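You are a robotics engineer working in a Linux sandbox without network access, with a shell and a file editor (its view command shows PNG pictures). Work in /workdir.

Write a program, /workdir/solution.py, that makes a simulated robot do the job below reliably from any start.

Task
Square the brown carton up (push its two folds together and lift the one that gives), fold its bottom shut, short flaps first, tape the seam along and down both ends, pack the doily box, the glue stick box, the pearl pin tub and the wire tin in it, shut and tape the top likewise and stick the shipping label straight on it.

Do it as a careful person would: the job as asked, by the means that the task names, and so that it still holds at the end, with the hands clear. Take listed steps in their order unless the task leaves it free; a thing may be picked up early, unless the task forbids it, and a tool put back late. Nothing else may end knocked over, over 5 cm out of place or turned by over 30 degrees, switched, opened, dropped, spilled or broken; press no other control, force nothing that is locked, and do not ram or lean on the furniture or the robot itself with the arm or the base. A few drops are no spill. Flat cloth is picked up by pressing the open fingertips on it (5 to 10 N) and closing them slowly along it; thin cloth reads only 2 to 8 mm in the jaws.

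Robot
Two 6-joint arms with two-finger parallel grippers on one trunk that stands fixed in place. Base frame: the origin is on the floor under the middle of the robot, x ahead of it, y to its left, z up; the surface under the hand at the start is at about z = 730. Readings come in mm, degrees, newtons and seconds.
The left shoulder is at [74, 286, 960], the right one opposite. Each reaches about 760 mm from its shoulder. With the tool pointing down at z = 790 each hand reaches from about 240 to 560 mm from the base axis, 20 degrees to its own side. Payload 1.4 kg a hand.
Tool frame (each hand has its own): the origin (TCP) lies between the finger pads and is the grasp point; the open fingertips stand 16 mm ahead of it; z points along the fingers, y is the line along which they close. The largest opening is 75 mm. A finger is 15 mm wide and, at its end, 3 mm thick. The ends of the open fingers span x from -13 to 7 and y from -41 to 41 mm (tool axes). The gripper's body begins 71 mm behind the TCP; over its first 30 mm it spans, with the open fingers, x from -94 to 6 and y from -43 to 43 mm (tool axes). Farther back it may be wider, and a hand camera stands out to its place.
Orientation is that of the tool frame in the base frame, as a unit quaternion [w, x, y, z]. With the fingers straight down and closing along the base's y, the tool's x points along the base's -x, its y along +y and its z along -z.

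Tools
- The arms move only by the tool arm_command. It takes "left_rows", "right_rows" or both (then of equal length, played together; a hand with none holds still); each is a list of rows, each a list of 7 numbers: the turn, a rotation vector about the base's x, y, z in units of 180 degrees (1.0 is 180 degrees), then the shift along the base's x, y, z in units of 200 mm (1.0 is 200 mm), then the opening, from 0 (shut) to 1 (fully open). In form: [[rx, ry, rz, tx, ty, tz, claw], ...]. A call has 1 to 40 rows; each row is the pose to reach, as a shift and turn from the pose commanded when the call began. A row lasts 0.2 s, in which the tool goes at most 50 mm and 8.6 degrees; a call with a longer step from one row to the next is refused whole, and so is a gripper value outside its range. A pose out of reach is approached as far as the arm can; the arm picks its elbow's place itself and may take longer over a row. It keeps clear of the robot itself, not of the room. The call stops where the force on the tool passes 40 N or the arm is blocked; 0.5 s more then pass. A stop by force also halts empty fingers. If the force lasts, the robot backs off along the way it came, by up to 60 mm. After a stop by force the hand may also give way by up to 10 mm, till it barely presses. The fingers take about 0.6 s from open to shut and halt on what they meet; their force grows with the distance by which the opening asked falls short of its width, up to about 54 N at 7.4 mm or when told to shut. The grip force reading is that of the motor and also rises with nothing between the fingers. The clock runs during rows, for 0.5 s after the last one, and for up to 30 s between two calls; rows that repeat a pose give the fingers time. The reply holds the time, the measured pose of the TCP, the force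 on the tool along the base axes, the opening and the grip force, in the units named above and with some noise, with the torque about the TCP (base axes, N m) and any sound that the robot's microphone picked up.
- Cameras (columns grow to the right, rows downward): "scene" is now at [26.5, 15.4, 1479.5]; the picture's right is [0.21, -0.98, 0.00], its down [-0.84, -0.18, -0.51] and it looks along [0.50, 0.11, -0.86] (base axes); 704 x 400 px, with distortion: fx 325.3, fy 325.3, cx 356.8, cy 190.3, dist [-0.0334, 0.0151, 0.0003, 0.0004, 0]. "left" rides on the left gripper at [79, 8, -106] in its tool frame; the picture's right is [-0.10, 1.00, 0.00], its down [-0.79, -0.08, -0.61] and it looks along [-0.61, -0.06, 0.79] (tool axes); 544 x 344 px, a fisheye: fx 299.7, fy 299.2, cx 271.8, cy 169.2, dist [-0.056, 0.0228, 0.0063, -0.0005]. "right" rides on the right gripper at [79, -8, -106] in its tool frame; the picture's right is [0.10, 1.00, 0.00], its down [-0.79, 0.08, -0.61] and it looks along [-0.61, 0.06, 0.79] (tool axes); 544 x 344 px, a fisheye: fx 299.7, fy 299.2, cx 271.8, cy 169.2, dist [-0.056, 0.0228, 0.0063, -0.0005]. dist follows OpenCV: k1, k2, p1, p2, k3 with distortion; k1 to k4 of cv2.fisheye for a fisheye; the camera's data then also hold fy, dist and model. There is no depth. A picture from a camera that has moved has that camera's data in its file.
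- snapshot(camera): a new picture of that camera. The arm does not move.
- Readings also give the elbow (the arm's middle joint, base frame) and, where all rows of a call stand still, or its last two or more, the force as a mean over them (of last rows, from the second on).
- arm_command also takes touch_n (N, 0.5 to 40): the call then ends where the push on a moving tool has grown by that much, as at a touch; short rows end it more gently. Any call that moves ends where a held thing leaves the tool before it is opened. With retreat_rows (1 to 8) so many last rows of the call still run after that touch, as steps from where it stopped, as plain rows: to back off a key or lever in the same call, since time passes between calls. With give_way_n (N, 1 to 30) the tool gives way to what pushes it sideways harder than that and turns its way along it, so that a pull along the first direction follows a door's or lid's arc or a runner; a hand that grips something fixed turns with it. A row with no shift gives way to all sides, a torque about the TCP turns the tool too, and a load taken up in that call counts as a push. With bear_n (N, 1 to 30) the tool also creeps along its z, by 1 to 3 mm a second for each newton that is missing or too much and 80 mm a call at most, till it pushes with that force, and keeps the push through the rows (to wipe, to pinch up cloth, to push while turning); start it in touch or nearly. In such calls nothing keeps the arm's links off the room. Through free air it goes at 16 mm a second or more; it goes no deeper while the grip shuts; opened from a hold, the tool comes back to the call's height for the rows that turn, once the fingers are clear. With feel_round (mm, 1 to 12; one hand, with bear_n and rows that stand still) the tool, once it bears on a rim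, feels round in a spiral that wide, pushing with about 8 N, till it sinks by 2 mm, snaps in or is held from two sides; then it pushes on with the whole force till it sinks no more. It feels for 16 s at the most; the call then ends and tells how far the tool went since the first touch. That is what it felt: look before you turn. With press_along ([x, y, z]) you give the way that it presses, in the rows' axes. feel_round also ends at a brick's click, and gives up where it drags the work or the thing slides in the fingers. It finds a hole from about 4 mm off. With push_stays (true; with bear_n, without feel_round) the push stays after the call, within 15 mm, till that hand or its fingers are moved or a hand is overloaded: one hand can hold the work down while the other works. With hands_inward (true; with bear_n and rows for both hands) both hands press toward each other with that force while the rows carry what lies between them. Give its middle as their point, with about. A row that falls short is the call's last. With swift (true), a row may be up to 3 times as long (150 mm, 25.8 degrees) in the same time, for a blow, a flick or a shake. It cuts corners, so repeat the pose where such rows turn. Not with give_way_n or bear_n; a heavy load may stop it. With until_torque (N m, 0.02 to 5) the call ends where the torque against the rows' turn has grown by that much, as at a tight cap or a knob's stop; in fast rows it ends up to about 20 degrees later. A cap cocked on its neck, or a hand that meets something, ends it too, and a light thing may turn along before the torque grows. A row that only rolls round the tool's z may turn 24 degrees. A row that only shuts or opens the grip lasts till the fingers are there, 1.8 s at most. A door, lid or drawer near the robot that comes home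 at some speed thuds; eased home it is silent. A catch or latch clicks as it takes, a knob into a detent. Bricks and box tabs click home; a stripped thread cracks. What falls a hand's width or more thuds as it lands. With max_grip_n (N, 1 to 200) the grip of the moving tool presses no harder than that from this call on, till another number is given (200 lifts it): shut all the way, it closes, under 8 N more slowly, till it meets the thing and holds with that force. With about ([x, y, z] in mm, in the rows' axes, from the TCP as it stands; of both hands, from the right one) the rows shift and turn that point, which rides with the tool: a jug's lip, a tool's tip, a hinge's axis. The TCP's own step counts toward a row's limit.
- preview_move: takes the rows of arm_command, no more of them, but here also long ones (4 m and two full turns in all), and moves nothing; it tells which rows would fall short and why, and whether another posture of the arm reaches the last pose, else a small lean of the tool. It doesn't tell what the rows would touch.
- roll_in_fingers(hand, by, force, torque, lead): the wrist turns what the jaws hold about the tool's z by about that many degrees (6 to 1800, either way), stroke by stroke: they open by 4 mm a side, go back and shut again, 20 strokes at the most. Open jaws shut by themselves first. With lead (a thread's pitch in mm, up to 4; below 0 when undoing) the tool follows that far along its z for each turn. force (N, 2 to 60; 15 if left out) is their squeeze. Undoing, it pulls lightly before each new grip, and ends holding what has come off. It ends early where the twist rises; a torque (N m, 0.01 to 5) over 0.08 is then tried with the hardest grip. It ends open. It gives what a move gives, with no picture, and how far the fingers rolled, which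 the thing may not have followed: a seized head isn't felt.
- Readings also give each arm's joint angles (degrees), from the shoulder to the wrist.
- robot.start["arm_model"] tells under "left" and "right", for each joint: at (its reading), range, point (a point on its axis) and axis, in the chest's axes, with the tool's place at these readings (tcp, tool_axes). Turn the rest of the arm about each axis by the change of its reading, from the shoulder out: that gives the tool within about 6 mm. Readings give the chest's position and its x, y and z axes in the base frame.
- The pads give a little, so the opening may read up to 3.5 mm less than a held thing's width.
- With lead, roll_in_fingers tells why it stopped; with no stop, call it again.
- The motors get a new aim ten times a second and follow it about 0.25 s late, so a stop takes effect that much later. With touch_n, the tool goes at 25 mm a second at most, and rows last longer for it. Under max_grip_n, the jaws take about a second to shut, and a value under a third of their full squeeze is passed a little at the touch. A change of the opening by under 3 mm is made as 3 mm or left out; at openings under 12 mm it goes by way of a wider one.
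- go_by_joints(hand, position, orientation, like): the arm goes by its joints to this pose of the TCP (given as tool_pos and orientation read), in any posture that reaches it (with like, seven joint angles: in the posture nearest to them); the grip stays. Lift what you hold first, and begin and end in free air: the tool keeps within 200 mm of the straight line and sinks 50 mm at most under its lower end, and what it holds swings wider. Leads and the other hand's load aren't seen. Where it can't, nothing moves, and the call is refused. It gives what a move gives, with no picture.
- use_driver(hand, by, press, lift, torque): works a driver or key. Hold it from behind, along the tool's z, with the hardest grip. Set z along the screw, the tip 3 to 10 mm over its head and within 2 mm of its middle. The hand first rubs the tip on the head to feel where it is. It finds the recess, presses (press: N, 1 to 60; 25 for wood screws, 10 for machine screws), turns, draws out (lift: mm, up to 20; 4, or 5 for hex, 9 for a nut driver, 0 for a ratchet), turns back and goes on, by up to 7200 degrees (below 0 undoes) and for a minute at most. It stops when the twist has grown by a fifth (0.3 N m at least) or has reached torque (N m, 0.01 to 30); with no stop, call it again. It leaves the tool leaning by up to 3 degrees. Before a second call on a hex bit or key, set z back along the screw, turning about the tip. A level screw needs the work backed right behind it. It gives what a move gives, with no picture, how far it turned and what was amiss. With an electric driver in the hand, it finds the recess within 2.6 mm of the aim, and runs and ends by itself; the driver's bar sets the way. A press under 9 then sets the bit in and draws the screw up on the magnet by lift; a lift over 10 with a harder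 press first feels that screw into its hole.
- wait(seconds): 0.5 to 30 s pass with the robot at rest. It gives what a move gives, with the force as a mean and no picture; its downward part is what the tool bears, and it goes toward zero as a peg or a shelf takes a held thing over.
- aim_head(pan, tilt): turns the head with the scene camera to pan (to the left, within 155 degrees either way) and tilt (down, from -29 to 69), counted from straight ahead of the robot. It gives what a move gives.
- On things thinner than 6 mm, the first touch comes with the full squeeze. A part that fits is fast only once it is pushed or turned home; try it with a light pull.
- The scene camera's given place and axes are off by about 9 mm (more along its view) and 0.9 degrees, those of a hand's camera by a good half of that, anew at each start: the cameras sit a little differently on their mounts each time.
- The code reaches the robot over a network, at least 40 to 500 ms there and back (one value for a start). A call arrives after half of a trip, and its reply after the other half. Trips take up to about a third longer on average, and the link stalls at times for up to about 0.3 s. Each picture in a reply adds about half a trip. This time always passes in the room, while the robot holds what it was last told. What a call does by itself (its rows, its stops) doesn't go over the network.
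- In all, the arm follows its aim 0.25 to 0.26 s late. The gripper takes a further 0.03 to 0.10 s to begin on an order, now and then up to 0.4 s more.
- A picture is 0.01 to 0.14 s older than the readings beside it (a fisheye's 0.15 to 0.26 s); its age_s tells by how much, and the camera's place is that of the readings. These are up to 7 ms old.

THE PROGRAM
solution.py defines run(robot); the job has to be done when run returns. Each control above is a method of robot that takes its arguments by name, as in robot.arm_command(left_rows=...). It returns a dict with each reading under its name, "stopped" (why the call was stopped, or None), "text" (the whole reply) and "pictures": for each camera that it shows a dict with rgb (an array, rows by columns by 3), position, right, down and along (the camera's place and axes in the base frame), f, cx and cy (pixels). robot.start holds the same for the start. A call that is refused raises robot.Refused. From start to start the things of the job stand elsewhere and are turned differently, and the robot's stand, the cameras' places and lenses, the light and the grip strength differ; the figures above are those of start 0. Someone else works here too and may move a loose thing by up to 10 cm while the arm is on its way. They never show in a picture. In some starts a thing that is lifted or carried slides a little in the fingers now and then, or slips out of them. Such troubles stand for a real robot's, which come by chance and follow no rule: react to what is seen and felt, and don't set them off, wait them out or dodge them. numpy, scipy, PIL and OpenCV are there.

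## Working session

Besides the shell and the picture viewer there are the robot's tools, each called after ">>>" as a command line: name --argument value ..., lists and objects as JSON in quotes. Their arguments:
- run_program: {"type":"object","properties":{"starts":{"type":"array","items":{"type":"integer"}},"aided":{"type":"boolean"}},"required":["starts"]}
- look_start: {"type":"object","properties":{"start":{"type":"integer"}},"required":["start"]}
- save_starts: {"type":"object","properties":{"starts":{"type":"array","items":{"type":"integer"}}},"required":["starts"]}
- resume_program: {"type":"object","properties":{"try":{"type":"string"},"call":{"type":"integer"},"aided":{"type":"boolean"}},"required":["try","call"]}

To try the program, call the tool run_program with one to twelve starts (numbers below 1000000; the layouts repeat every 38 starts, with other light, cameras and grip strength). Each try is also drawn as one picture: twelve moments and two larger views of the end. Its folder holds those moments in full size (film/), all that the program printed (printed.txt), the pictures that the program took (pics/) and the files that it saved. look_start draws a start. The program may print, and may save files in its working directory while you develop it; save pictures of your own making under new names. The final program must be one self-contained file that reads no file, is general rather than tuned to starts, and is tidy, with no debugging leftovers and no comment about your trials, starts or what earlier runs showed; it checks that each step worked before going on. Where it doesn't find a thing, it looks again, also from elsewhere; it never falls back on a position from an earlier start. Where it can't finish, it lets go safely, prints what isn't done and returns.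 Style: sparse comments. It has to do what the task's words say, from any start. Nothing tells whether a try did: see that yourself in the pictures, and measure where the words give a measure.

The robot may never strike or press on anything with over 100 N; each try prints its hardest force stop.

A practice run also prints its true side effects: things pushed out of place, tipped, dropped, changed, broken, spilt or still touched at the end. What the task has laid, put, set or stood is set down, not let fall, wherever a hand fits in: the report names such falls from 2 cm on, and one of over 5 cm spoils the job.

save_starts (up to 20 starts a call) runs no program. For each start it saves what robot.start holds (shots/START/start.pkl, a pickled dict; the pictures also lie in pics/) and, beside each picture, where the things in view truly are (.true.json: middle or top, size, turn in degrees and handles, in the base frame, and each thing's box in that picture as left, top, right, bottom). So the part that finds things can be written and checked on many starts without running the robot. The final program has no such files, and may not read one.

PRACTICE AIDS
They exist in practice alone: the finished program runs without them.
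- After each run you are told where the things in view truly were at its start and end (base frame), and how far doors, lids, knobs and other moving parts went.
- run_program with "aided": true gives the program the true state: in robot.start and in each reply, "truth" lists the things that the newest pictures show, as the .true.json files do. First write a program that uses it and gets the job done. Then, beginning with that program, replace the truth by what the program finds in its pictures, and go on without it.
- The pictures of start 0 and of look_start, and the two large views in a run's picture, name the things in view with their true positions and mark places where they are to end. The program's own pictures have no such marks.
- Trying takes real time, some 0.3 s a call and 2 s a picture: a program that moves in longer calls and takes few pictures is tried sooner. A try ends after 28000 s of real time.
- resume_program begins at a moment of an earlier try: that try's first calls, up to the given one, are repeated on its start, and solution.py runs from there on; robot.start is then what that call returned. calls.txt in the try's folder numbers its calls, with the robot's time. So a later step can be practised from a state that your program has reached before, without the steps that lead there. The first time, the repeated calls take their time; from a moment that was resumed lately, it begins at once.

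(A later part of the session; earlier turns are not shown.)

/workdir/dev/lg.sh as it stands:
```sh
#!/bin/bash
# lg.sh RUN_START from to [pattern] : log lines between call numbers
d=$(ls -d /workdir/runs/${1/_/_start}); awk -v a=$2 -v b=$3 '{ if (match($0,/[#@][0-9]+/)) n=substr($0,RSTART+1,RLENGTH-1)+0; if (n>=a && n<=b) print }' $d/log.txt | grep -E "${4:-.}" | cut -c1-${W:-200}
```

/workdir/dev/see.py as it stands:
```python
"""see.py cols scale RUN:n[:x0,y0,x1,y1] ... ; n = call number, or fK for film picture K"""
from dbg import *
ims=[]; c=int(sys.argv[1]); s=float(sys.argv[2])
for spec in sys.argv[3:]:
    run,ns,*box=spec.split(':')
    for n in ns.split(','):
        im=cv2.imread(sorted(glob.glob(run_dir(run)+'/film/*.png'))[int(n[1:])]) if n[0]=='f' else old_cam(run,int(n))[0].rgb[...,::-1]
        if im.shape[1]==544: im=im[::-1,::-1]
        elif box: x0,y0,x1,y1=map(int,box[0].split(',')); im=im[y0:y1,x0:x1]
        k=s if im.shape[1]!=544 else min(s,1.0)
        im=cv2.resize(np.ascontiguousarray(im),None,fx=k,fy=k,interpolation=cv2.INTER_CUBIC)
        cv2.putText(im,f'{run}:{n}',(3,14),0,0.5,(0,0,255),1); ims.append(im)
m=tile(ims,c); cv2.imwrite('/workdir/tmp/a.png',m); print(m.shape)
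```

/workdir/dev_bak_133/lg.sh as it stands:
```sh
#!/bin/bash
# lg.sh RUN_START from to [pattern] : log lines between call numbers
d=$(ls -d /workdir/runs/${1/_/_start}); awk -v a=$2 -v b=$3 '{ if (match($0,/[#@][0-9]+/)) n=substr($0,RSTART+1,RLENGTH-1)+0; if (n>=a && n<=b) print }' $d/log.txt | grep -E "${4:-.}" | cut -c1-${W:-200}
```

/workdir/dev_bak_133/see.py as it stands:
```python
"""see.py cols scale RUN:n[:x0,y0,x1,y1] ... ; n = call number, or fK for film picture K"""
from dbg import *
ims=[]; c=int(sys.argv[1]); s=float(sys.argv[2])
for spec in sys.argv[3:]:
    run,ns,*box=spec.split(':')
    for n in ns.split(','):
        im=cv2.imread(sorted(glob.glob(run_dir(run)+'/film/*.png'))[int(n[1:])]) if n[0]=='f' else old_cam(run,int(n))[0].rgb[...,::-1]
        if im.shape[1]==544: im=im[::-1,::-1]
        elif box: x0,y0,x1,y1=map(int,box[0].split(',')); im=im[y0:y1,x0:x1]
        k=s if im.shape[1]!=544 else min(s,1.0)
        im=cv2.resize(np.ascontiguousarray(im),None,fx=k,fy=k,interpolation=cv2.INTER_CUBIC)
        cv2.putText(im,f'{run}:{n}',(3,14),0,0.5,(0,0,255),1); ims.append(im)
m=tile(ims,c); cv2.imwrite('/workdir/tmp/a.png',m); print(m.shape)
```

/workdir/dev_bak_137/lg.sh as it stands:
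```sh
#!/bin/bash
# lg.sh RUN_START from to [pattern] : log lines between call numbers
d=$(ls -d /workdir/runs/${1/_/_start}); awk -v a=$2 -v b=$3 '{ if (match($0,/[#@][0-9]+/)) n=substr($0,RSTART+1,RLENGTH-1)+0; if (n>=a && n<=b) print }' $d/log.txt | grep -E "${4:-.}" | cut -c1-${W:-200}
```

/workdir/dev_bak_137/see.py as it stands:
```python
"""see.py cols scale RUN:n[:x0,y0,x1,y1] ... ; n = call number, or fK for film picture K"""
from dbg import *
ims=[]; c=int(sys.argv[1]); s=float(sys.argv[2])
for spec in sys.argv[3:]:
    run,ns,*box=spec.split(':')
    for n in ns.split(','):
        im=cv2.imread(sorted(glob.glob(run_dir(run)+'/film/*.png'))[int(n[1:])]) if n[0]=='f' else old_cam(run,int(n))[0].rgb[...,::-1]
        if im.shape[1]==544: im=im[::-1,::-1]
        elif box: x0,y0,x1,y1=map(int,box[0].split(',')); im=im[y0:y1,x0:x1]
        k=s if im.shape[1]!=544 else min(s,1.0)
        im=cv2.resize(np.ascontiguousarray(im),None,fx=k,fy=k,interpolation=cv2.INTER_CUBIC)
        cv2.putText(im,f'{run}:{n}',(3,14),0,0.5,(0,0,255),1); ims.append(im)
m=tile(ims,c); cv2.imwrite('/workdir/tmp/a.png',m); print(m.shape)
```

```bash
cd /workdir/dev; cat pack.py
```

```text
from tape import *

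HAND_FOR = {DOILIES: 'left', GLUE: 'left', TUB: 'right', TIN: 'right'}
# In the carton: the middle along and across, the height of the bed, and the hand's pitch and roll.
BED = {GLUE: (-24, 37, FLOOR, -3, 18), DOILIES: (-32, -20, FLOOR, -3, -8),
       TIN: (-66, -16, FLOOR + 32, -4, -3), TUB: (-11, -16, FLOOR + 32, -2, -3)}
OFF_CENTRE = {GLUE: (17, 6, -5), DOILIES: (25,), TUB: (0,), TIN: (0,)}
GRIP_HEIGHT = {GLUE: 23, DOILIES: 30, TUB: 29, TIN: 24}
UPRIGHT, ANY_PITCH = (-3, 2, 7), (-25, -15, -3, *range(5, 51, 5), 53, 56, 58, 60, 62)


def wide(name):
    return min(75, SIZE[name][1] + 22)


def paper_on(view, c, yaw):
    """The largest pale patch on the shut carton's top: its turn against the carton, and its size in labels."""
    top = np.stack(np.meshgrid(np.arange(-96, 97), np.arange(-68, 69), [LOW + 2]), -1)[:, :, 0]
    px = view.cam.project(c + top @ turn(Z, yaw).T).astype(np.float32)
    pale = cv2.remap(view.cam.warmth, px[..., 0], px[..., 1], cv2.INTER_LINEAR) < 0.6
    rims = cv2.findContours(cv2.morphologyEx(pale.astype(np.uint8), cv2.MORPH_OPEN, np.ones((5, 5))), cv2.RETR_EXTERNAL, cv2.CHAIN_APPROX_NONE)[0]
    if not rims:
        return 0.0, 0.0
    rim = max(rims, key=cv2.contourArea)
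    return wrap(cv2.minAreaRect(rim)[2], 90), cv2.contourArea(rim) / (114 * 76)


class Packer(Dragger):
    held = None  # the item in a hand: its name, and its middle and axes in the tool's frame
    stowed = None  # the item last set down in the carton
    retrievals = ()  # the items tried for after a fall into the carton

    def grasps(self, name, c, yaw, pitches, blocks):
        """The hand's poses for taking an item at this place among these prisms, the best first."""
        kin = self.rig.kin[HAND_FOR[name]]
        ahead = bearing(c - kin.base)
        found = []
        for way, pitch in product(ahead + np.arange(-90, 91, 15) if name in ROUND else (yaw, yaw + 180), pitches):
            R = down(way, pitch)
            height = max(GRIP_HEIGHT[name], np.interp(pitch, (31, 58, 60, 62), (0, 27, 29.5, 34.5)))  # the camera clears the table
            offsets = (-2, -7, -12, -16, -20, -24) if pitch > 15 else OFF_CENTRE[name]
            for off in offsets:
                p = c + heading(way) * off + Z * height
                margin = kin.margin(p, R)
                spare = heading(ahead) * (12 if pitch < 50 else 0)  # a stretched arm isn't where it reads
                if margin > 5 and kin.margin(p + Z * 45 + spare, R) > 2:
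                    room = min(clearance(p + Z * up, R, wide(name), blocks) for up in (0, 45))
                    if room > 3:
                        found.append((min(margin, 18) + 2 * min(room, 14) - abs(pitch + 3) / 2 - abs(wrap(way - ahead)) / 30
                                      - (2.5 if pitch > 15 else 1) * (offsets[0] - off)
                                      - np.interp(pitch, (58, 60, 62), (0, 8, 45)), p, R))
                        break
        return [g[1:] for g in sorted(found, key=lambda g: -g[0])]

    def take(self, name, p, R):
        rig, h = self.rig, HAND_FOR[name]
        c, yaw = self.eyes.places[name]
        high = max(170, self.eyes.blocks(POSTER)[:, 6].max() + 20)
        rig.follow({h: [(*rig.eased(h, above(p, high), R), 75), rig.eased(h, above(p, 90), R, 6), (p + Z * 45, R)]}, step=40, spin=8)
        seen, turned = self.eyes.confirm(h, name, np.interp(-R[2, 2], (0.6, 0.9), (0.3, 0.75)))
        T = turn(Z, 0 if name in ROUND else turned - yaw)
        self.pick(name, seen, seen + T @ (p - c), T @ R, 7)

    def pick(self, name, seen, p, R, slack):
        """From just above this pose, closes the hand on an item and lifts it."""
        rig, h = self.rig, HAND_FOR[name]
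        aim = p + rig.lag(h) * [1, 1, 0]
        if not rig.feel(h, [(aim + Z * 35, R, wide(name)), (aim, R, wide(name))], 12, 7):
            rig.settle(h, p, step=4, touch_n=12)
        if rig.pose(h)[0][2] > p[2] + slack:
            raise Upset(f'the hand met something over the {name}')
        rig.grip(h, 0, 7)
        rig.grip(h, 0, 18)
        if not -8 < rig.opening(h) - SIZE[name][1] < 4:
            raise Upset(f"the {name} isn't in the fingers")
        p, R = rig.pose(h)
        self.eyes.places[name] = seen, bearing(R[:, 1]) - 90
        self.held = name, R.T @ (seen + Z * SIZE[name][2] / 2 - p) * [1, 0, 1], R.T @ turn(Z, self.eyes.places[name][1])
        rig.move(h, p + Z * 25, R, step=12, carrying=True)

    def holding(self, c, yaw):
        """The hand's pose with the held item standing at this place."""
        name, middle, frame_in_hand = self.held
        R = turn(Z, yaw) @ frame_in_hand.T
        return c + Z * SIZE[name][2] / 2 - R @ middle, R

    def headroom(self, goal):
        """The least height at which the held item gets to a pose of the hand, or None."""
        name, middle, frame_in_hand = self.held
        h = HAND_FOR[name]
        blocks = self.eyes.blocks(name)
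        base = block(0, 0, *SIZE[name][:2], *[-SIZE[name][2] / 2] * 2) @ frame_in_hand.T + middle
        start = self.rig.aim[h][0] - Z * 25, self.rig.aim[h][1]
        for up in (25, 50, 75, 95):
            way = [(p + Z * up, R) for p, R in (blend(start, goal, t) for t in np.linspace(0, 1, 9))]
            if all(self.rig.kin[h].margin(p, R) > 1 and clearance(p, R, SIZE[name][1], blocks) > 3
                   and gaps(p + base @ R.T, blocks).min() > 6 for p, R in way[1:]):
                return up
        return None

    def spot(self, room, later):
        """A place (c, yaw, height on the way) for the held item, where it can best be taken from among the later prisms."""
        name = self.held[0]
        kin, blocks = self.rig.kin[HAND_FOR[name]], self.eyes.blocks(name)
        here, spots = self.eyes.places[name][0], []
        for c in GRID[::4, ::4][room[::4, ::4] > SIZE[name][1] / 2 + 10]:
            reach = np.linalg.norm((c - kin.base)[:2])
            for aside in (0, -30, 30, -60, 60) if 230 < reach < 660 else ():
                yaw = bearing(c - kin.base) + aside
                free = room[cells(footprint(prisms(name, c, yaw), 30))].min()
                if free > 8:
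                    spots.append((np.linalg.norm(c - here) / 5 + 2 * max(0, reach - 500) + 2 * max(0, 290 - c[0])
                                  + 2 * max(0, 32 - free) + abs(aside) / 4, c, yaw))
        usable = []
        for _, c, yaw in sorted(spots, key=lambda s: s[0])[:800]:
            p, R = self.holding(c, yaw)
            if kin.margin(p, R) > 6 and clearance(p + Z * 5, R, wide(name), blocks) > 5 and (up := self.headroom((p, R))):
                usable.append((c, yaw, up))
                if self.grasps(name, c, yaw, UPRIGHT, later):
                    return usable[-1]
                if len(usable) > 40:
                    break
        return usable[0] if usable else None

    def set_down(self, c, yaw, up):
        rig, name = self.rig, self.held[0]
        h = HAND_FOR[name]
        p, R = self.holding(c, yaw)
        rig.follow({h: [(rig.aim[h][0] + Z * (up - 25), rig.aim[h][1]), (p + Z * up, R), (p + Z * 15, R)]}, step=25, carrying=True)
        rig.feel(h, [(p - Z * 3, R)], 6, 9, 4)
        rig.grip(h, wide(name))
        self.held = None
        self.eyes.places[name] = c, yaw
        rig.rise(h, 120)

    def relocate(self, name, avoid, later):
        """Moves an item to bare table outside the prisms to avoid; returns whether it could."""
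        eyes = self.eyes
        eyes.survey([name])
        c, yaw = eyes.places[name]
        own = gaps(GRID, prisms(name, c, yaw)) < 32
        room = room_in((eyes.bare | own & eyes.extent) & (gaps(GRID, np.vstack([avoid, eyes.blocks(name)])) > 10))
        ways = self.grasps(name, c, yaw, ANY_PITCH, eyes.blocks(name))
        if not ways:
            return False
        self.take(name, *ways[0])
        spot = self.spot(room, later)
        self.set_down(*spot or (*eyes.places[name], 25))
        self.home(HAND_FOR[name])
        return spot is not None

    def draw_out(self, name):
        """Draws an item that can't be picked up well to where it can; returns whether it could."""
        blocks = self.eyes.blocks(name)
        c, yaw = self.eyes.places[name]
        u, v = (axis * np.sign(axis[0]) * (side / 2 - 12) for axis, side in zip(axes(yaw), SIZE[name]))
        for pitches, off in product((UPRIGHT, ANY_PITCH[::2]), (0 * Z, u, -u, u + v)):
            if plan := self.drag_plan(name, c + off + Z * SIZE[name][2],
                                      lambda *at: self.grasps(name, *at, pitches, blocks), blocks):
                self.drag(name, *plan)
                self.home()
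                return True
        return False

    def stow(self, c, yaw, check):
        """Lowers the held item into the open carton."""
        rig = self.rig
        name, middle, frame_in_hand = self.held
        h = HAND_FOR[name]
        u, v = axes(yaw)
        along, across, bed, pitch, roll = BED[name]
        R = turn(u, roll) @ down(yaw, pitch)
        along += OFF_CENTRE[name][0] - np.clip(-np.dot(frame_in_hand[:, 0], middle), min(OFF_CENTRE[name]), OFF_CENTRE[name][0])
        low = np.abs((R @ frame_in_hand)[2]) @ vec(*SIZE[name]) / 2
        p = c + u * along + v * across + Z * (bed + low) - R @ middle

        def over(height):
            aside = v * across * np.interp(height, (0, 20, 130), (0, -0.1, -0.9))
            aside -= u * np.dot(p - c, u) * np.interp(height, (0, 60), (0, 0.12))
            lean = turn(u, roll * np.interp(height, (35, 130), (1, 0)))
            return rig.eased(h, p + Z * height + aside, lean @ down(yaw, pitch * np.interp(height, (45, 100), (1, 0))), 6)

        top = 190 - bed
        rig.follow({h: [rig.eased(h, rig.aim[h][0] * [1, 1, 0] + Z * (p[2] + top + 10), rig.aim[h][1]), over(top)]}, carrying=True)
        check()
        rig.follow({h: [over(height) for height in (150, 130, 100, 70, 45)]}, step=14, carrying=True)
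        p = p + rig.lag(h) * [0.7, 0.7, 0]
        rig.feel(h, [over(height) for height in (25, 12, -4)], 8, 16)
        if rig.pose(h)[0][2] > p[2] + 14:
            rig.follow({h: [over(height) for height in (45, 70, 100, 130, top)]}, step=20, carrying=True)
            raise Upset(f'the {name} caught on something in the carton')
        rig.grip(h, SIZE[name][1] + 8)
        self.held, self.stowed = None, name
        rig.follow({h: [over(height) for height in (20, 45, 70, 100, 130, top)]}, step=20)

    def look_in(self, h, c, yaw):
        self.rig.move(h, *self.rig.eased(h, c + Z * 215 - heading(yaw) * 40, down(yaw), 6), 75, step=40)
        return self.eyes.view(h)

    def packed(self, name, c, yaw):
        """Whether the hand's camera shows the item in the carton."""
        view = self.look_in(HAND_FOR[name], c, yaw)
        self.home()
        inside = c + block(0, 0, LENGTH, WIDTH, FLOOR, SHORT_HEIGHT) @ turn(Z, yaw).T
        colour, pts = PARTS[name][0]
        return view.inside(colour, inside)[0] > 0.15 * view.inside(colour, c + pts)[2]

    def retrieve(self, name, c, yaw):
        """Takes up again an item that has fallen into the carton; returns whether it could."""
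        rig, h = self.rig, HAND_FOR[name]
        self.retrievals += (name,)
        view, found = self.look_in(h, c, yaw), []
        lens = view.cam.p
        for bed in FLOOR + vec(0, 22, 32)[:1 if name == GLUE else 3]:
            view.cam.p = lens - Z * bed
            found.append((*view.locate(name, lambda at: gaps(at, prisms(FOOT, c, yaw)) < 0), bed))
        worth, x, bed = max(found, key=lambda f: f[0] - f[2] / 400)
        seen, walls, ways = vec(*x[:2], TABLE + bed), prisms(WALLS, c, yaw), []
        for way, pitch, roll, off in product(yaw + np.arange(-30, 211, 15) if name in ROUND else (x[2], x[2] + 180),
                                             range(-24, 25, 8), range(-18, 19, 6), (0,) if name in ROUND else range(-36, 37, 12)):
            p, R = seen + heading(way) * off + Z * GRIP_HEIGHT[name], down(way, pitch, roll)
            if abs(wrap(way - yaw)) < 90 and min(rig.kin[h].margin(p + Z * up, R) for up in (0, 100)) > 3:
                room = min(clearance(p + Z * up, R, wide(name), walls) for up in (0, 40, 80, 120))
                ways.append((min(room, 8) - (abs(pitch) + abs(roll) + abs(off - OFF_CENTRE[name][0]) / 4) / 8, room, p, R))
        _, room, p, R = max(ways, key=lambda w: w[0], default=(0, -99, 0, 0))
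        trace('retrieve', worth, x, bed, room, p, R[:, 2] if ways else 0)
        if worth < 0.4 or room < -3 or self.retrievals.count(name) > 3:
            self.home()
            return False
        rig.follow({h: [(*rig.eased(h, p + Z * 170, R, 4), wide(name)), (p + Z * 100, R), (p + Z * 45, R)]}, step=14)
        self.pick(name, seen, p, R, 16)
        return True


class Labeller(Hands):
    def pinch(self, centre, way, pitch):
        """The left hand's pose, jaws above each other, on the near end of a label that points this way."""
        u, v = axes(way)
        R = down(way + 40, pitch) @ turn(Z, 90)
        return centre - u * 44 - v * 15 - R[:, 2] * 13, R

    def take_label(self):
        """Returns the hand's pitch, and its pose in the label's frame."""
        rig, eyes = self.rig, self.eyes
        c, yaw = eyes.places[LABEL]
        pitch = max(range(64, 50, -3), key=lambda pitch: min(rig.kin['left'].margin(*self.pinch(c + Z * 75, yaw + 90, pitch)), 8))
        p, R = self.pinch(c + Z * 75, yaw + 90, pitch)
        ahead = heading(yaw + 130)
        rig.follow({'left': [(*rig.eased('left', p - ahead * 70 + Z * 90, R), 50), (p - ahead * 50 + Z * 20, R)]}, step=40, spin=8)
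        c, yaw = eyes.confirm('left', LABEL, 0.4)
        p, R = self.pinch(c + Z * 75, yaw + 90, pitch)
        rig.move('left', p - ahead * 25 + Z * 5, R, 26, step=8)
        rig.move('left', p + rig.lag('left'), step=5, touch_n=10)
        rig.grip('left', 0)
        u, T = heading(yaw + 90), turn(Z, yaw + 90)
        p, R = rig.pose('left')
        hold = T.T @ (p - c - Z * 75) * [1, 1, 0] + Z * 13 * math.cos(math.radians(pitch)), T.T @ R
        rig.follow({'left': [(p + Z * up - u * back, R) for up, back in ((8, 20), (28, 60), (110, 70))]}, step=8)
        return hold

    def lay_label(self, c, yaw, hold):
        """Lays the held label on the carton's top, far end first, and pins it with the right hand."""
        rig = self.rig
        u, v = axes(yaw)
        T = turn(Z, yaw)
        middle = c - v * 22 + Z * (LOW + BOARD / 2)
        p, R = middle + T @ hold[0] + Z * 7 - u * 10 - v * 4, T @ hold[1]
        upright_hand = down(yaw + 90, 12, 12)

        def finger(along, across, up, force=0):
            tip = middle + u * along + v * across + Z * up
            return *self.press('right', tip - upright_hand[:, 2] * 16, upright_hand, -Z * force, tip), 0

        rig.follow({'left': [rig.eased('left', p + Z * 125 + u * 20, R, 6), (p + Z * 80 + u * 20, R)]}, step=25)
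        rig.follow({'left': [(p + Z * up + u * ahead, R) for up, ahead in ((60, 14), (40, 8), (20, 2), (2, 0))]}, step=8)
        rig.follow({'right': [finger(60, -20, 110), finger(28, 0, 25)]}, step=40)
        rig.move('right', *finger(28, 0, 4, 5), step=6)
        self.bear('right', 8)
        back = -heading(yaw + 40)
        rig.follow({'left': [(p + Z * 5, R, 12)] * 2})
        rig.follow({'left': [(p + back * away + Z * up, R) for away, up in ((15, 6), (40, 8), (70, 50))]}, step=6)

        def holder(up, force=0):
            R, tip = down(yaw, 32, -40), middle - u * 80 + v * 75 + Z * up
            return *self.press('left', tip - R[:, 2] * 16, R, -Z * force, tip), 0

        rig.follow({'left': [(p + back * 60 + v * 90 + Z * 90, R), holder(70), holder(15)]})
        rig.move('left', *holder(6, 12), step=6)
        self.bear('left', 12)
        level = np.dot(rig.pose('right')[0] + upright_hand[:, 2] * 16 - middle, Z)
        path = []
        for across in (0, -15, 15, -30, 30):
            for along in (52, -52):
                path += [finger(0, across, level + 8), finger(0, across, level, 5), finger(along, across, level, 5),
                         finger(along, across, level + 8)]
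        rig.follow({'right': [finger(28, 0, level + 8), *path, finger(0, 0, 50)]}, step=14)
        rig.follow({'left': [holder(40)]})
```

```bash
cd /workdir/dev; W=220 ./lg.sh 143_5022 0 160 | head -50; python3 see.py 2 1.2 143_5022:162,166,180,190
```

```text
== 4 getting the tape gun ready call 160 t0 | c[358, -112, 846] y-46 t90 bbf=50 fbf=52 ftf=2 lbf=89 lw=87 rbf=90
(960, 1690, 3)
```

View /workdir/tmp/a.png

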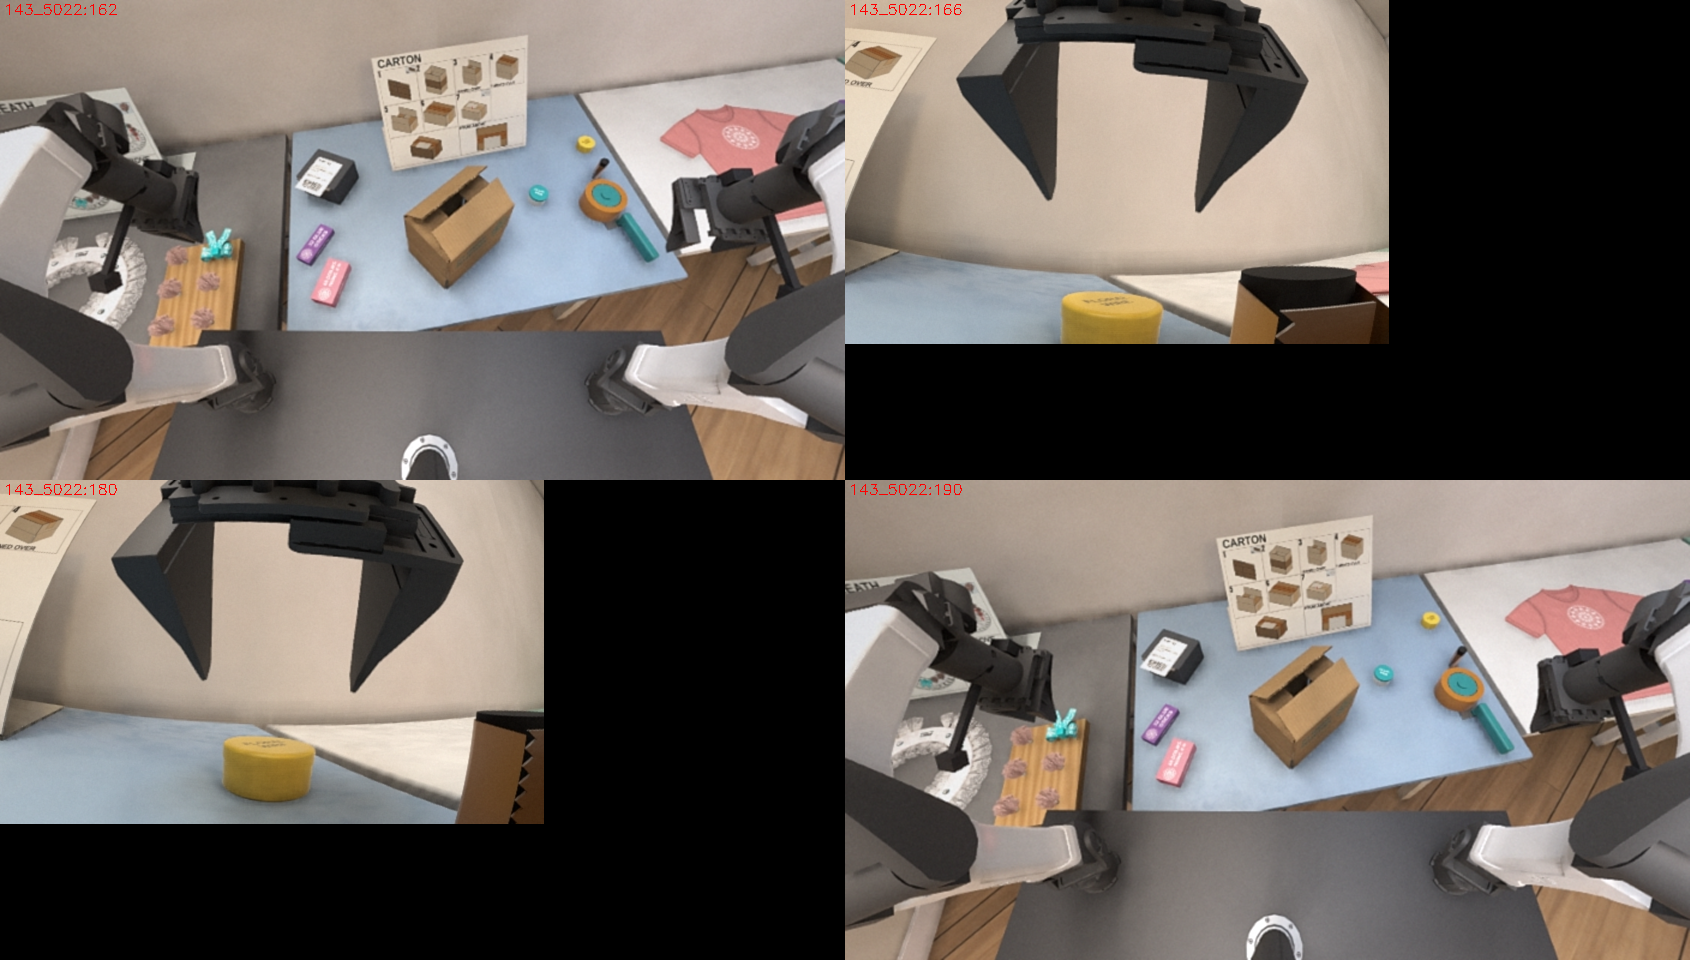

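```bash
cd /workdir/dev; cat main.py
```

```text
from pack import *


class Job(Folder, Taper, Packer, Labeller):
    def __init__(self, rig):
        super().__init__(rig, Eyes(rig))
        self.carton = None  # its place and skew when last seen
        self.gun_home = self.gun_park = None
        self.gathered = set()

    def attempt(self, step, *args, times=7):
        """Runs a step again, from a fresh look, as often as it is upset."""
        for _ in range(times):
            try:
                return step(*args)
            except Upset as upset:
                reason = str(upset)
                self.withdraw()
        raise Stuck(reason)

    def withdraw(self):
        """Puts down what is held, frees the fingers and brings both hands home."""
        rig = self.rig
        for _ in range(3):
            try:
                rig.wait(1.5)
                if self.held and rig.opening(HAND_FOR[self.held[0]]) > SIZE[self.held[0]][1] - 8:
                    h, (c, way) = HAND_FOR[self.held[0]], self.eyes.places[self.held[0]]
                    p, R = self.holding(c, way)
                    rig.follow({h: [rig.eased(h, p + Z * max(25, rig.aim[h][0][2] - p[2]), R), (p + Z * 25, R)]})
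                    self.set_down(c, way, 25)
                self.held = None
                if self.hold and rig.opening('right') > 10:
                    rig.rise('right', 80)
                    self.park_gun()
                self.hold_gun(None)
                rig.follow({h: [(*rig.pose(h), min(75, rig.opening(h) + 12))] * 2 for h in HANDS}, max_grip_n=200)
                rig.follow({h: [rig.eased(h, p + (Z * 30 - R[:, 2] * 25) * share, R, 6) if p[2] < 990 else (p, R) for share in (0.3, 1)]
                            for h in HANDS for p, R in [rig.aim[h]]}, step=12)
                return self.home()
            except Upset:
                continue

    def fitted(self, shape, view, loose=()):
        """A shape of the carton fitted to the picture, near its last place or else wherever there is card."""
        eyes = self.eyes
        found = eyes.carton(shape, [self.carton], loose, view)
        if found[4] < 0.6:
            c, yaw, skew = self.carton
            middle = corners(shape(*self.carton, *[loose][:len(loose) > 0])).mean(0)
            blobs = [at for at, _ in view.blobs('card', middle[2] - TABLE, 1500) if eyes.on_table(at)]
            for at in blobs:
                guesses = [(c + (at - middle) * [1, 1, 0], yaw + more, skew) for more in (-30, 0, 30)]
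                guesses += [(c, yaw, other) for other in (2, 30, 80) if shape is lying]
                found = max(found, eyes.carton(shape, guesses, loose, view), key=lambda fit: fit[4])
        return found

    def see(self, shape, loose=()):
        """Looks whether the carton has this shape, and keeps its place if so."""
        found = self.fitted(shape, self.eyes.look(), loose)
        if found[4] < (0.3 if self.snagged or self.half_shut else 0.45):
            return None
        self.carton = found[:3]
        return found

    def standing(self, level, flaps, goal=None):
        """Where the upright carton is; it is brought to the goal first if it stands far from that."""
        for _ in range(3):
            found = self.see(lambda c, yaw, skew, flaps: upright(c, yaw, skew, level, flaps), flaps)
            if not found:
                raise Upset("the carton doesn't stand as it should")
            c, yaw, skew = self.carton
            self.eyes.places[CARTON] = c, yaw
            if goal is None or (apart((c, yaw), (goal, YAW)) < (vec(15, 6) if goal is FINISH else vec(26, 9))).all():
                return found
            self.slide(c, yaw, goal, level - 40, lambda: self.eyes.expect(lambda *at: upright(*at, level, flaps), c, yaw, skew))
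            self.carton = goal, YAW, skew
            self.home()
        raise Upset("the carton can't be brought to its place")

    def at_packing(self, name):
        """The prisms that will stand about when this item is packed."""
        gone = list(BED)[:list(BED).index(name) + 1]
        gun = prisms(GUN, *self.gun_park or self.gun_home)
        return np.vstack([self.eyes.blocks(*gone, GUN, FLAT, CARTON), gun, prisms(CARTON, PACKING, YAW)])

    def make_way(self, zone, gather=False):
        """Moves the items out of the zone; with gather, also those that couldn't be taken from straight above."""
        eyes = self.eyes
        items = [name for name in SIZE if name in eyes.places]
        eyes.survey(items)
        for last in (False, True):
            for name in sorted(items, key=lambda name: eyes.places[name][0][0]):
                inside = gaps(footprint(prisms(name, *eyes.places[name])), zone).min() < 10
                if inside or gather and name not in self.gathered and not self.grasps(name, *eyes.places[name], UPRIGHT, self.at_packing(name)):
                    if self.relocate(name, zone, self.at_packing(name)):
                        self.gathered.add(name)
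                    elif inside and last:
                        raise (Upset if self.draw_out(name) else Stuck)(f"the {name} can't be moved out of the way")

    def get_ready(self):
        eyes = self.eyes
        self.home()
        eyes.survey([FLAT])
        eyes.calibrate()
        eyes.survey([FLAT, GUN, LABEL, POSTER, *SIZE])
        self.gun_home = eyes.places[GUN]
        self.carton = *eyes.places[FLAT], 2.0

    def squaring_place(self):
        """Near the usual one, with room for the hands beside what must stay where it is."""
        fixed = footprint(self.eyes.blocks(FLAT, *SIZE))
        spots = [(SQUARING[0] + vec(x, y, 0), SQUARING[1] + more) for x in (0, -12, 12) for y in range(0, 121, 10) for more in (0, -6, 6)]
        return max(spots, key=lambda at: 4 * min(gaps(fixed, squaring_zone(*at, 58)).min(), 14) - np.dot(apart(at, SQUARING), (0.3, 1)))

    def square(self):
        eyes = self.eyes
        for _ in range(5):
            if not self.see(lying):
                raise Stuck("the carton doesn't lie as it should")
            c, yaw, skew = self.carton
            eyes.places[FLAT] = c, yaw
            if skew > 55:
                return
            goal = self.squaring_place()
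            way = [prisms(FLAT, c + (goal[0] - c) * t, yaw + (goal[1] - yaw) * t) for t in (0.25, 0.5, 0.75)]
            self.make_way(np.vstack([*way, squaring_zone(*goal, 35), turning_zone()]))
            if (apart((c, yaw), goal) < vec(16, 6)).all():
                self.square_up(c, yaw)
                self.carton = c, yaw, 80.0
            else:
                self.slide_flat(c, yaw, *goal)
                self.carton = *goal, 2.0
            self.home()
        raise Stuck("the carton can't be squared up")

    def stand(self):
        self.eyes.places.pop(FLAT, None)
        if self.see(lying):
            c, yaw, skew = self.carton
            self.stand_up(c, yaw, TALL, BENCH, lambda: self.eyes.expect(lying, c, yaw, skew))
            self.home()
        self.carton = BENCH, YAW, 85.0
        self.standing(TALL, OPEN)

    def shut_flaps(self, level, goal):
        self.shut(*self.standing(level, OPEN, goal)[:3], level)
        self.home()
        self.carton = *self.carton[:2], 90.0
        self.standing(level, SPRUNG)

    def park(self):
        """Gets the gun to lie, out of the carton's way, so that it can be taken with the grip for taping."""
        eyes = self.eyes
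        for _ in range(6):
            gun, lie = eyes.find(GUN), eyes.lies[GUN]
            fixed = eyes.blocks(GUN, *SIZE)
            if self.gun_park and (apart(gun, self.gun_park) < vec(18, 6)).all():
                if lie == GUN:
                    return
                self.take_gun(FLIPPING_GRIP)
                self.flip_gun(gun[1])
                self.lay_gun(self.gun_park)
            elif grips := self.gun_grips(gun, lie, fixed):
                self.gun_park, grip = self.parking(self.gun_park or gun, grips)
                hands = under([gun_grip(gun, grip), gun_grip(self.gun_park, TAPING_GRIP)], 35)
                self.make_way(np.vstack([prisms(GUN, *self.gun_park), prisms(lie, *self.gun_park), hands, turning_zone()]), gather=True)
                self.take_gun(grip)
                self.carry_gun(self.gun_park)
                self.lay_gun(self.gun_park)
            elif plan := self.drag_plan(GUN, vec(*prisms(lie, *gun)[1, :2], TABLE + 57), lambda *at: self.gun_grips(at, lie, fixed), fixed):
                way = [prisms(lie, gun[0] + plan[-1] * t, gun[1]) for t in np.linspace(0.2, 1, 5)]
                self.make_way(np.vstack([*way, turning_zone()]))
                self.drag(GUN, *plan)
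            else:
                break
            self.home()
        raise Stuck("the tape gun can't be got at")

    def park_gun(self):
        p, R = gun_grip(self.gun_park, self.hold)
        self.rig.move('right', *self.rig.eased('right', p + Z * 200, R, 6), carrying=True)
        self.lay_gun(self.gun_park)

    def tape_seam(self, level, goal):
        self.standing(level, SHUT if self.cut == level else SPRUNG)
        self.park()
        if self.cut != level:
            c, yaw, _, flaps, _ = self.standing(level, SPRUNG, goal)
            self.take_gun(TAPING_GRIP)
            self.tape(c, yaw, level, flaps)
            self.park_gun()
            self.home()
        if min(self.taped(*self.standing(level, SHUT)[:2], level)) < 0.75:
            self.cut = None
            raise Upset("the tape doesn't run along the whole seam and down both ends")

    def turn_over(self):
        eyes = self.eyes

        def on_end(*at):
            return upright(*at, TALL, SHUT)

        for _ in range(10):
            view = eyes.look()
            (c, yaw, skew, _, agreement), shape = max(((self.fitted(shape, view), shape) for shape in (on_end, tipped)),
                                                      key=lambda fit: fit[0][4])
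            if agreement < 0.45:
                raise Stuck("the carton doesn't stand as it should")
            self.carton = c, yaw, skew
            if shape is on_end and seam_share(view, c, yaw, TALL) < 0.5:
                return
            check = partial(eyes.expect, shape, c, yaw, skew)
            due, height = (BENCH, 105) if shape is on_end else (HALFWAY, 73)
            if (apart((c, yaw), (due, YAW)) > vec(26, 9)).any():
                self.slide(c, yaw, due, height, check)
            elif shape is on_end:
                self.tip(c, yaw, check)
                due = HALFWAY
            else:
                self.stand_up(c, yaw, LOW, PACKING, check)
                due = PACKING
            self.carton = due, YAW, 90.0
            self.home()
        raise Stuck("the carton can't be turned over")

    def pack(self, name):
        eyes = self.eyes
        for _ in range(6):
            c, yaw, skew = self.standing(LOW, OPEN, PACKING)[:3]
            beside = eyes.note(eyes.look(), name) and gaps(eyes.places[name][0], prisms(CARTON, c, yaw)) > 12
            if not beside and self.packed(name, c, yaw):
                if self.stowed == name or not self.retrieve(name, c, yaw):
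                    return eyes.places.pop(name)
            elif ways := self.grasps(name, *(eyes.places[name] if beside else eyes.find(name)), UPRIGHT, eyes.blocks(name)):
                self.take(name, *ways[0])
            elif self.relocate(name, prisms(CARTON, c, yaw), eyes.blocks(name)) or self.draw_out(name):
                continue
            else:
                break
            self.stow(c, yaw, partial(eyes.expect, lambda *at: upright(*at, LOW, OPEN), c, yaw, skew))
            if self.packed(name, c, yaw):
                return eyes.places.pop(name)
        raise Stuck(f"the {name} can't be brought into the carton")

    def return_gun(self):
        eyes = self.eyes
        self.park()
        blocks = eyes.blocks(GUN)
        for grip in self.gun_grips(eyes.places[GUN], GUN, blocks):
            if self.gun_fits(self.gun_home, grip, blocks) >= 0:
                self.take_gun(grip)
                self.carry_gun(self.gun_home)
                self.lay_gun(self.gun_home)
                self.home()
                if (apart(eyes.find(GUN), self.gun_home) > vec(25, 12)).any():
                    raise Upset("the tape gun isn't back at its place")
                return

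    def label(self):
        eyes = self.eyes
        for _ in range(4):
            turned, share = paper_on(eyes.look(), *self.standing(LOW, SHUT)[:2])
            trace('label', turned, share)
            if share > 0.3:
                if share < 0.85 or abs(turned) > 8:
                    raise Stuck("the label doesn't lie straight on the carton")
                return
            self.standing(LOW, SHUT, FINISH)
            eyes.find(LABEL)
            hold = self.take_label()
            self.see(lambda *at: upright(*at, LOW, SHUT))
            self.lay_label(self.carton[0], self.carton[1] - 2, hold)
            self.home()
        raise Stuck("the label can't be brought onto the carton")

    def steps(self):
        return [('finding the things', self.get_ready),
                ('squaring the carton up', self.square),
                ('standing the carton up', self.stand),
                ('folding the bottom shut', self.shut_flaps, TALL, BENCH),
                ('getting the tape gun ready', self.park),
                ('taping the bottom', self.tape_seam, TALL, BENCH),
                ('turning the carton over', self.turn_over),
                *((f'packing the {name}', self.pack, name) for name in BED),
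                ('folding the top shut', self.shut_flaps, LOW, FINISH),
                ('taping the top', self.tape_seam, LOW, FINISH),
                ('sticking the label on', self.label),
                ('putting the tape gun back', self.return_gun)]


def run(robot):
    job = Job(Rig(robot))
    steps = job.steps()
    for k, (_, *step) in enumerate(steps):
        try:
            job.attempt(*step)
        except Exception as reason:
            with suppress(Exception):
                job.withdraw()
            print(f'Stopped: {reason}. Not done:', ', '.join(step[0] for step in steps[k:]))
            return
    print('The carton is packed, taped and labelled.')
```

```bash
cd /workdir/dev; cat room.py
```

```text
from core import *

LENGTH, WIDTH, HEIGHT, FLAP, BOARD = 200.0, 140.0, 91.0, 70.5, 3.5
SHORT_HEIGHT, FLOOR = 84.0, 7.0
TALL, LOW = 161.5, 92.75  # the upper long hinges, with the lower flaps open and shut
DOILIES, GLUE, TUB, TIN = 'doily box', 'glue stick box', 'pearl pin tub', 'wire tin'
GUN, UPTURNED_GUN, LABEL, POSTER = 'tape gun', 'upturned tape gun', 'shipping label', 'poster'
FLAT, CARTON, FOOT, WALLS = 'flat carton', 'carton', "carton's foot", "carton's walls"
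SIZE = {DOILIES: (105, 54, 32), GLUE: (108, 40, 22), TUB: (52, 52, 35), TIN: (51, 51, 26)}
ROUND = (TUB, TIN)
FALLEN = {GUN: (UPTURNED_GUN,)}  # the other ways in which a thing may lie

# Upright prisms in each thing's own frame: middle x and y, turn, length, width, corner radius, height.
SHAPE = {name: [(0, 0, 0, l, w, w / 2 * (name in ROUND), h)] for name, (l, w, h) in SIZE.items()}
SHAPE[GUN] = [(-89, -17, 0, 128, 24, 0, 48), (36.5, 10, 0, 105, 105, 52, 58), (110, -33, -30, 96, 40, 10, 56)]
SHAPE[UPTURNED_GUN] = np.array(SHAPE[GUN]) * (1, -1, -1, 1, 1, 1, 1)
SHAPE[LABEL] = [(0, 26, 0, 120, 118, 0, 75), (0, 0, 0, 76, 114, 0, 76)]
SHAPE[FLAT] = [(70, 0, 0, 347, 232, 0, 10)]
SHAPE[FOOT] = [(0, 0, 0, 207, 147, 0, 90)]
SHAPE[CARTON] = [(0, 0, 0, 227, 167, 0, 172)]  # with room for its flaps to lean
SHAPE[WALLS] = [wall for side in (-1, 1) for out, height in ((2, LOW), (10, 160))
                for wall in ((side * (100 + out), 0, 0, 4, 160, 0, height), (0, side * (70 + out), 0, 220, 4, 0, height))]
SHAPE[POSTER] = [(25 + 40 * k, 0, 0, 50, 420, 0, 70 + 70 * k) for k in range(4)]


def axes(yaw):
    return heading(yaw), heading(yaw + 90)


def tilted(a, b, deg):
    return a * math.cos(math.radians(deg)) + b * math.sin(math.radians(deg))


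def prisms(name, c, yaw):
    out = np.array(SHAPE[name], float)
    out[:, :2] = c[:2] + out[:, :2] @ turn(Z, yaw)[:2, :2].T
    out[:, 2] += yaw
    return out


def gaps(points, blocks):
    """Distance of each point from the nearest prism."""
    x, y = (points[..., None, :2] - blocks[:, :2]).T
    cos, sin = (f(np.radians(blocks[:, 2])) for f in (np.cos, np.sin))
    a = np.abs(x.T * cos + y.T * sin) - blocks[:, 3] / 2 + blocks[:, 5]
    b = np.abs(y.T * cos - x.T * sin) - blocks[:, 4] / 2 + blocks[:, 5]
    aside = np.hypot(np.maximum(a, 0), np.maximum(b, 0)) + np.minimum(np.maximum(a, b), 0) - blocks[:, 5]
    return np.maximum(aside, points[..., 2:] - TABLE - blocks[:, 6]).min(-1)


def footprint(blocks, spacing=20):
    """Points on the table that cover the prisms."""
    out = []
    for x, y, yaw, length, width, radius, _ in blocks:
        a, b = np.meshgrid(*(np.linspace(-s / 2, s / 2, int(s / spacing) + 2) for s in (length, width)))
        u, v = axes(yaw)
        pts = vec(x, y, TABLE) + a.reshape(-1, 1) * u + b.reshape(-1, 1) * v
        out.append(pts[gaps(pts, np.array([[x, y, yaw, length, width, radius, 1]])) < 4])
    return np.vstack(out)


def above(p, height):
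    """A place on the way down to p, clear of the robot's own stand."""
    return np.maximum(p + Z * height, (245, -999, 0))


def hand_balls(jaws):
    """The hand as spheres (x, y, z, radius) in the tool's frame; the fingertips come first."""
    finger = ((5.5, 14.5, 1.5), (-6.5, 14.5, 1.5), (3, 0, 4), (-20, 0, 4), (0, -22, 7), (-38, -22, 7),
              (-4, -48, 11), (-45, -48, 11), (-84, -52, 11))
    balls = [(x, s * (jaws / 2 + r), z, r) for x, z, r in finger for s in (-1, 1)]
    balls += [(x, y, -71, 11) for x in (-84, -44, -4) for y in (-33, 0, 33)]
    balls += [(79, 0, -119, 17), (40, 0, -117, 8)] + [(-44, 0, z, 34) for z in (-120, -165, -210)]
    return np.array(balls, float)


def clearance(p, R, jaws, blocks):
    """Room between the hand and the prisms, the robot's own stand and (but for the fingertips) the table."""
    balls = hand_balls(jaws)
    at = p + balls[:, :3] @ R.T
    room = np.minimum(gaps(at, blocks), np.maximum(at[:, 0] - np.interp(at[:, 2], (765, 805), (156, 172)), at[:, 2] - 872))
    room[8:] = np.minimum(room[8:], at[8:, 2] - TABLE)
    return float((room - balls[:, 3]).min())
```

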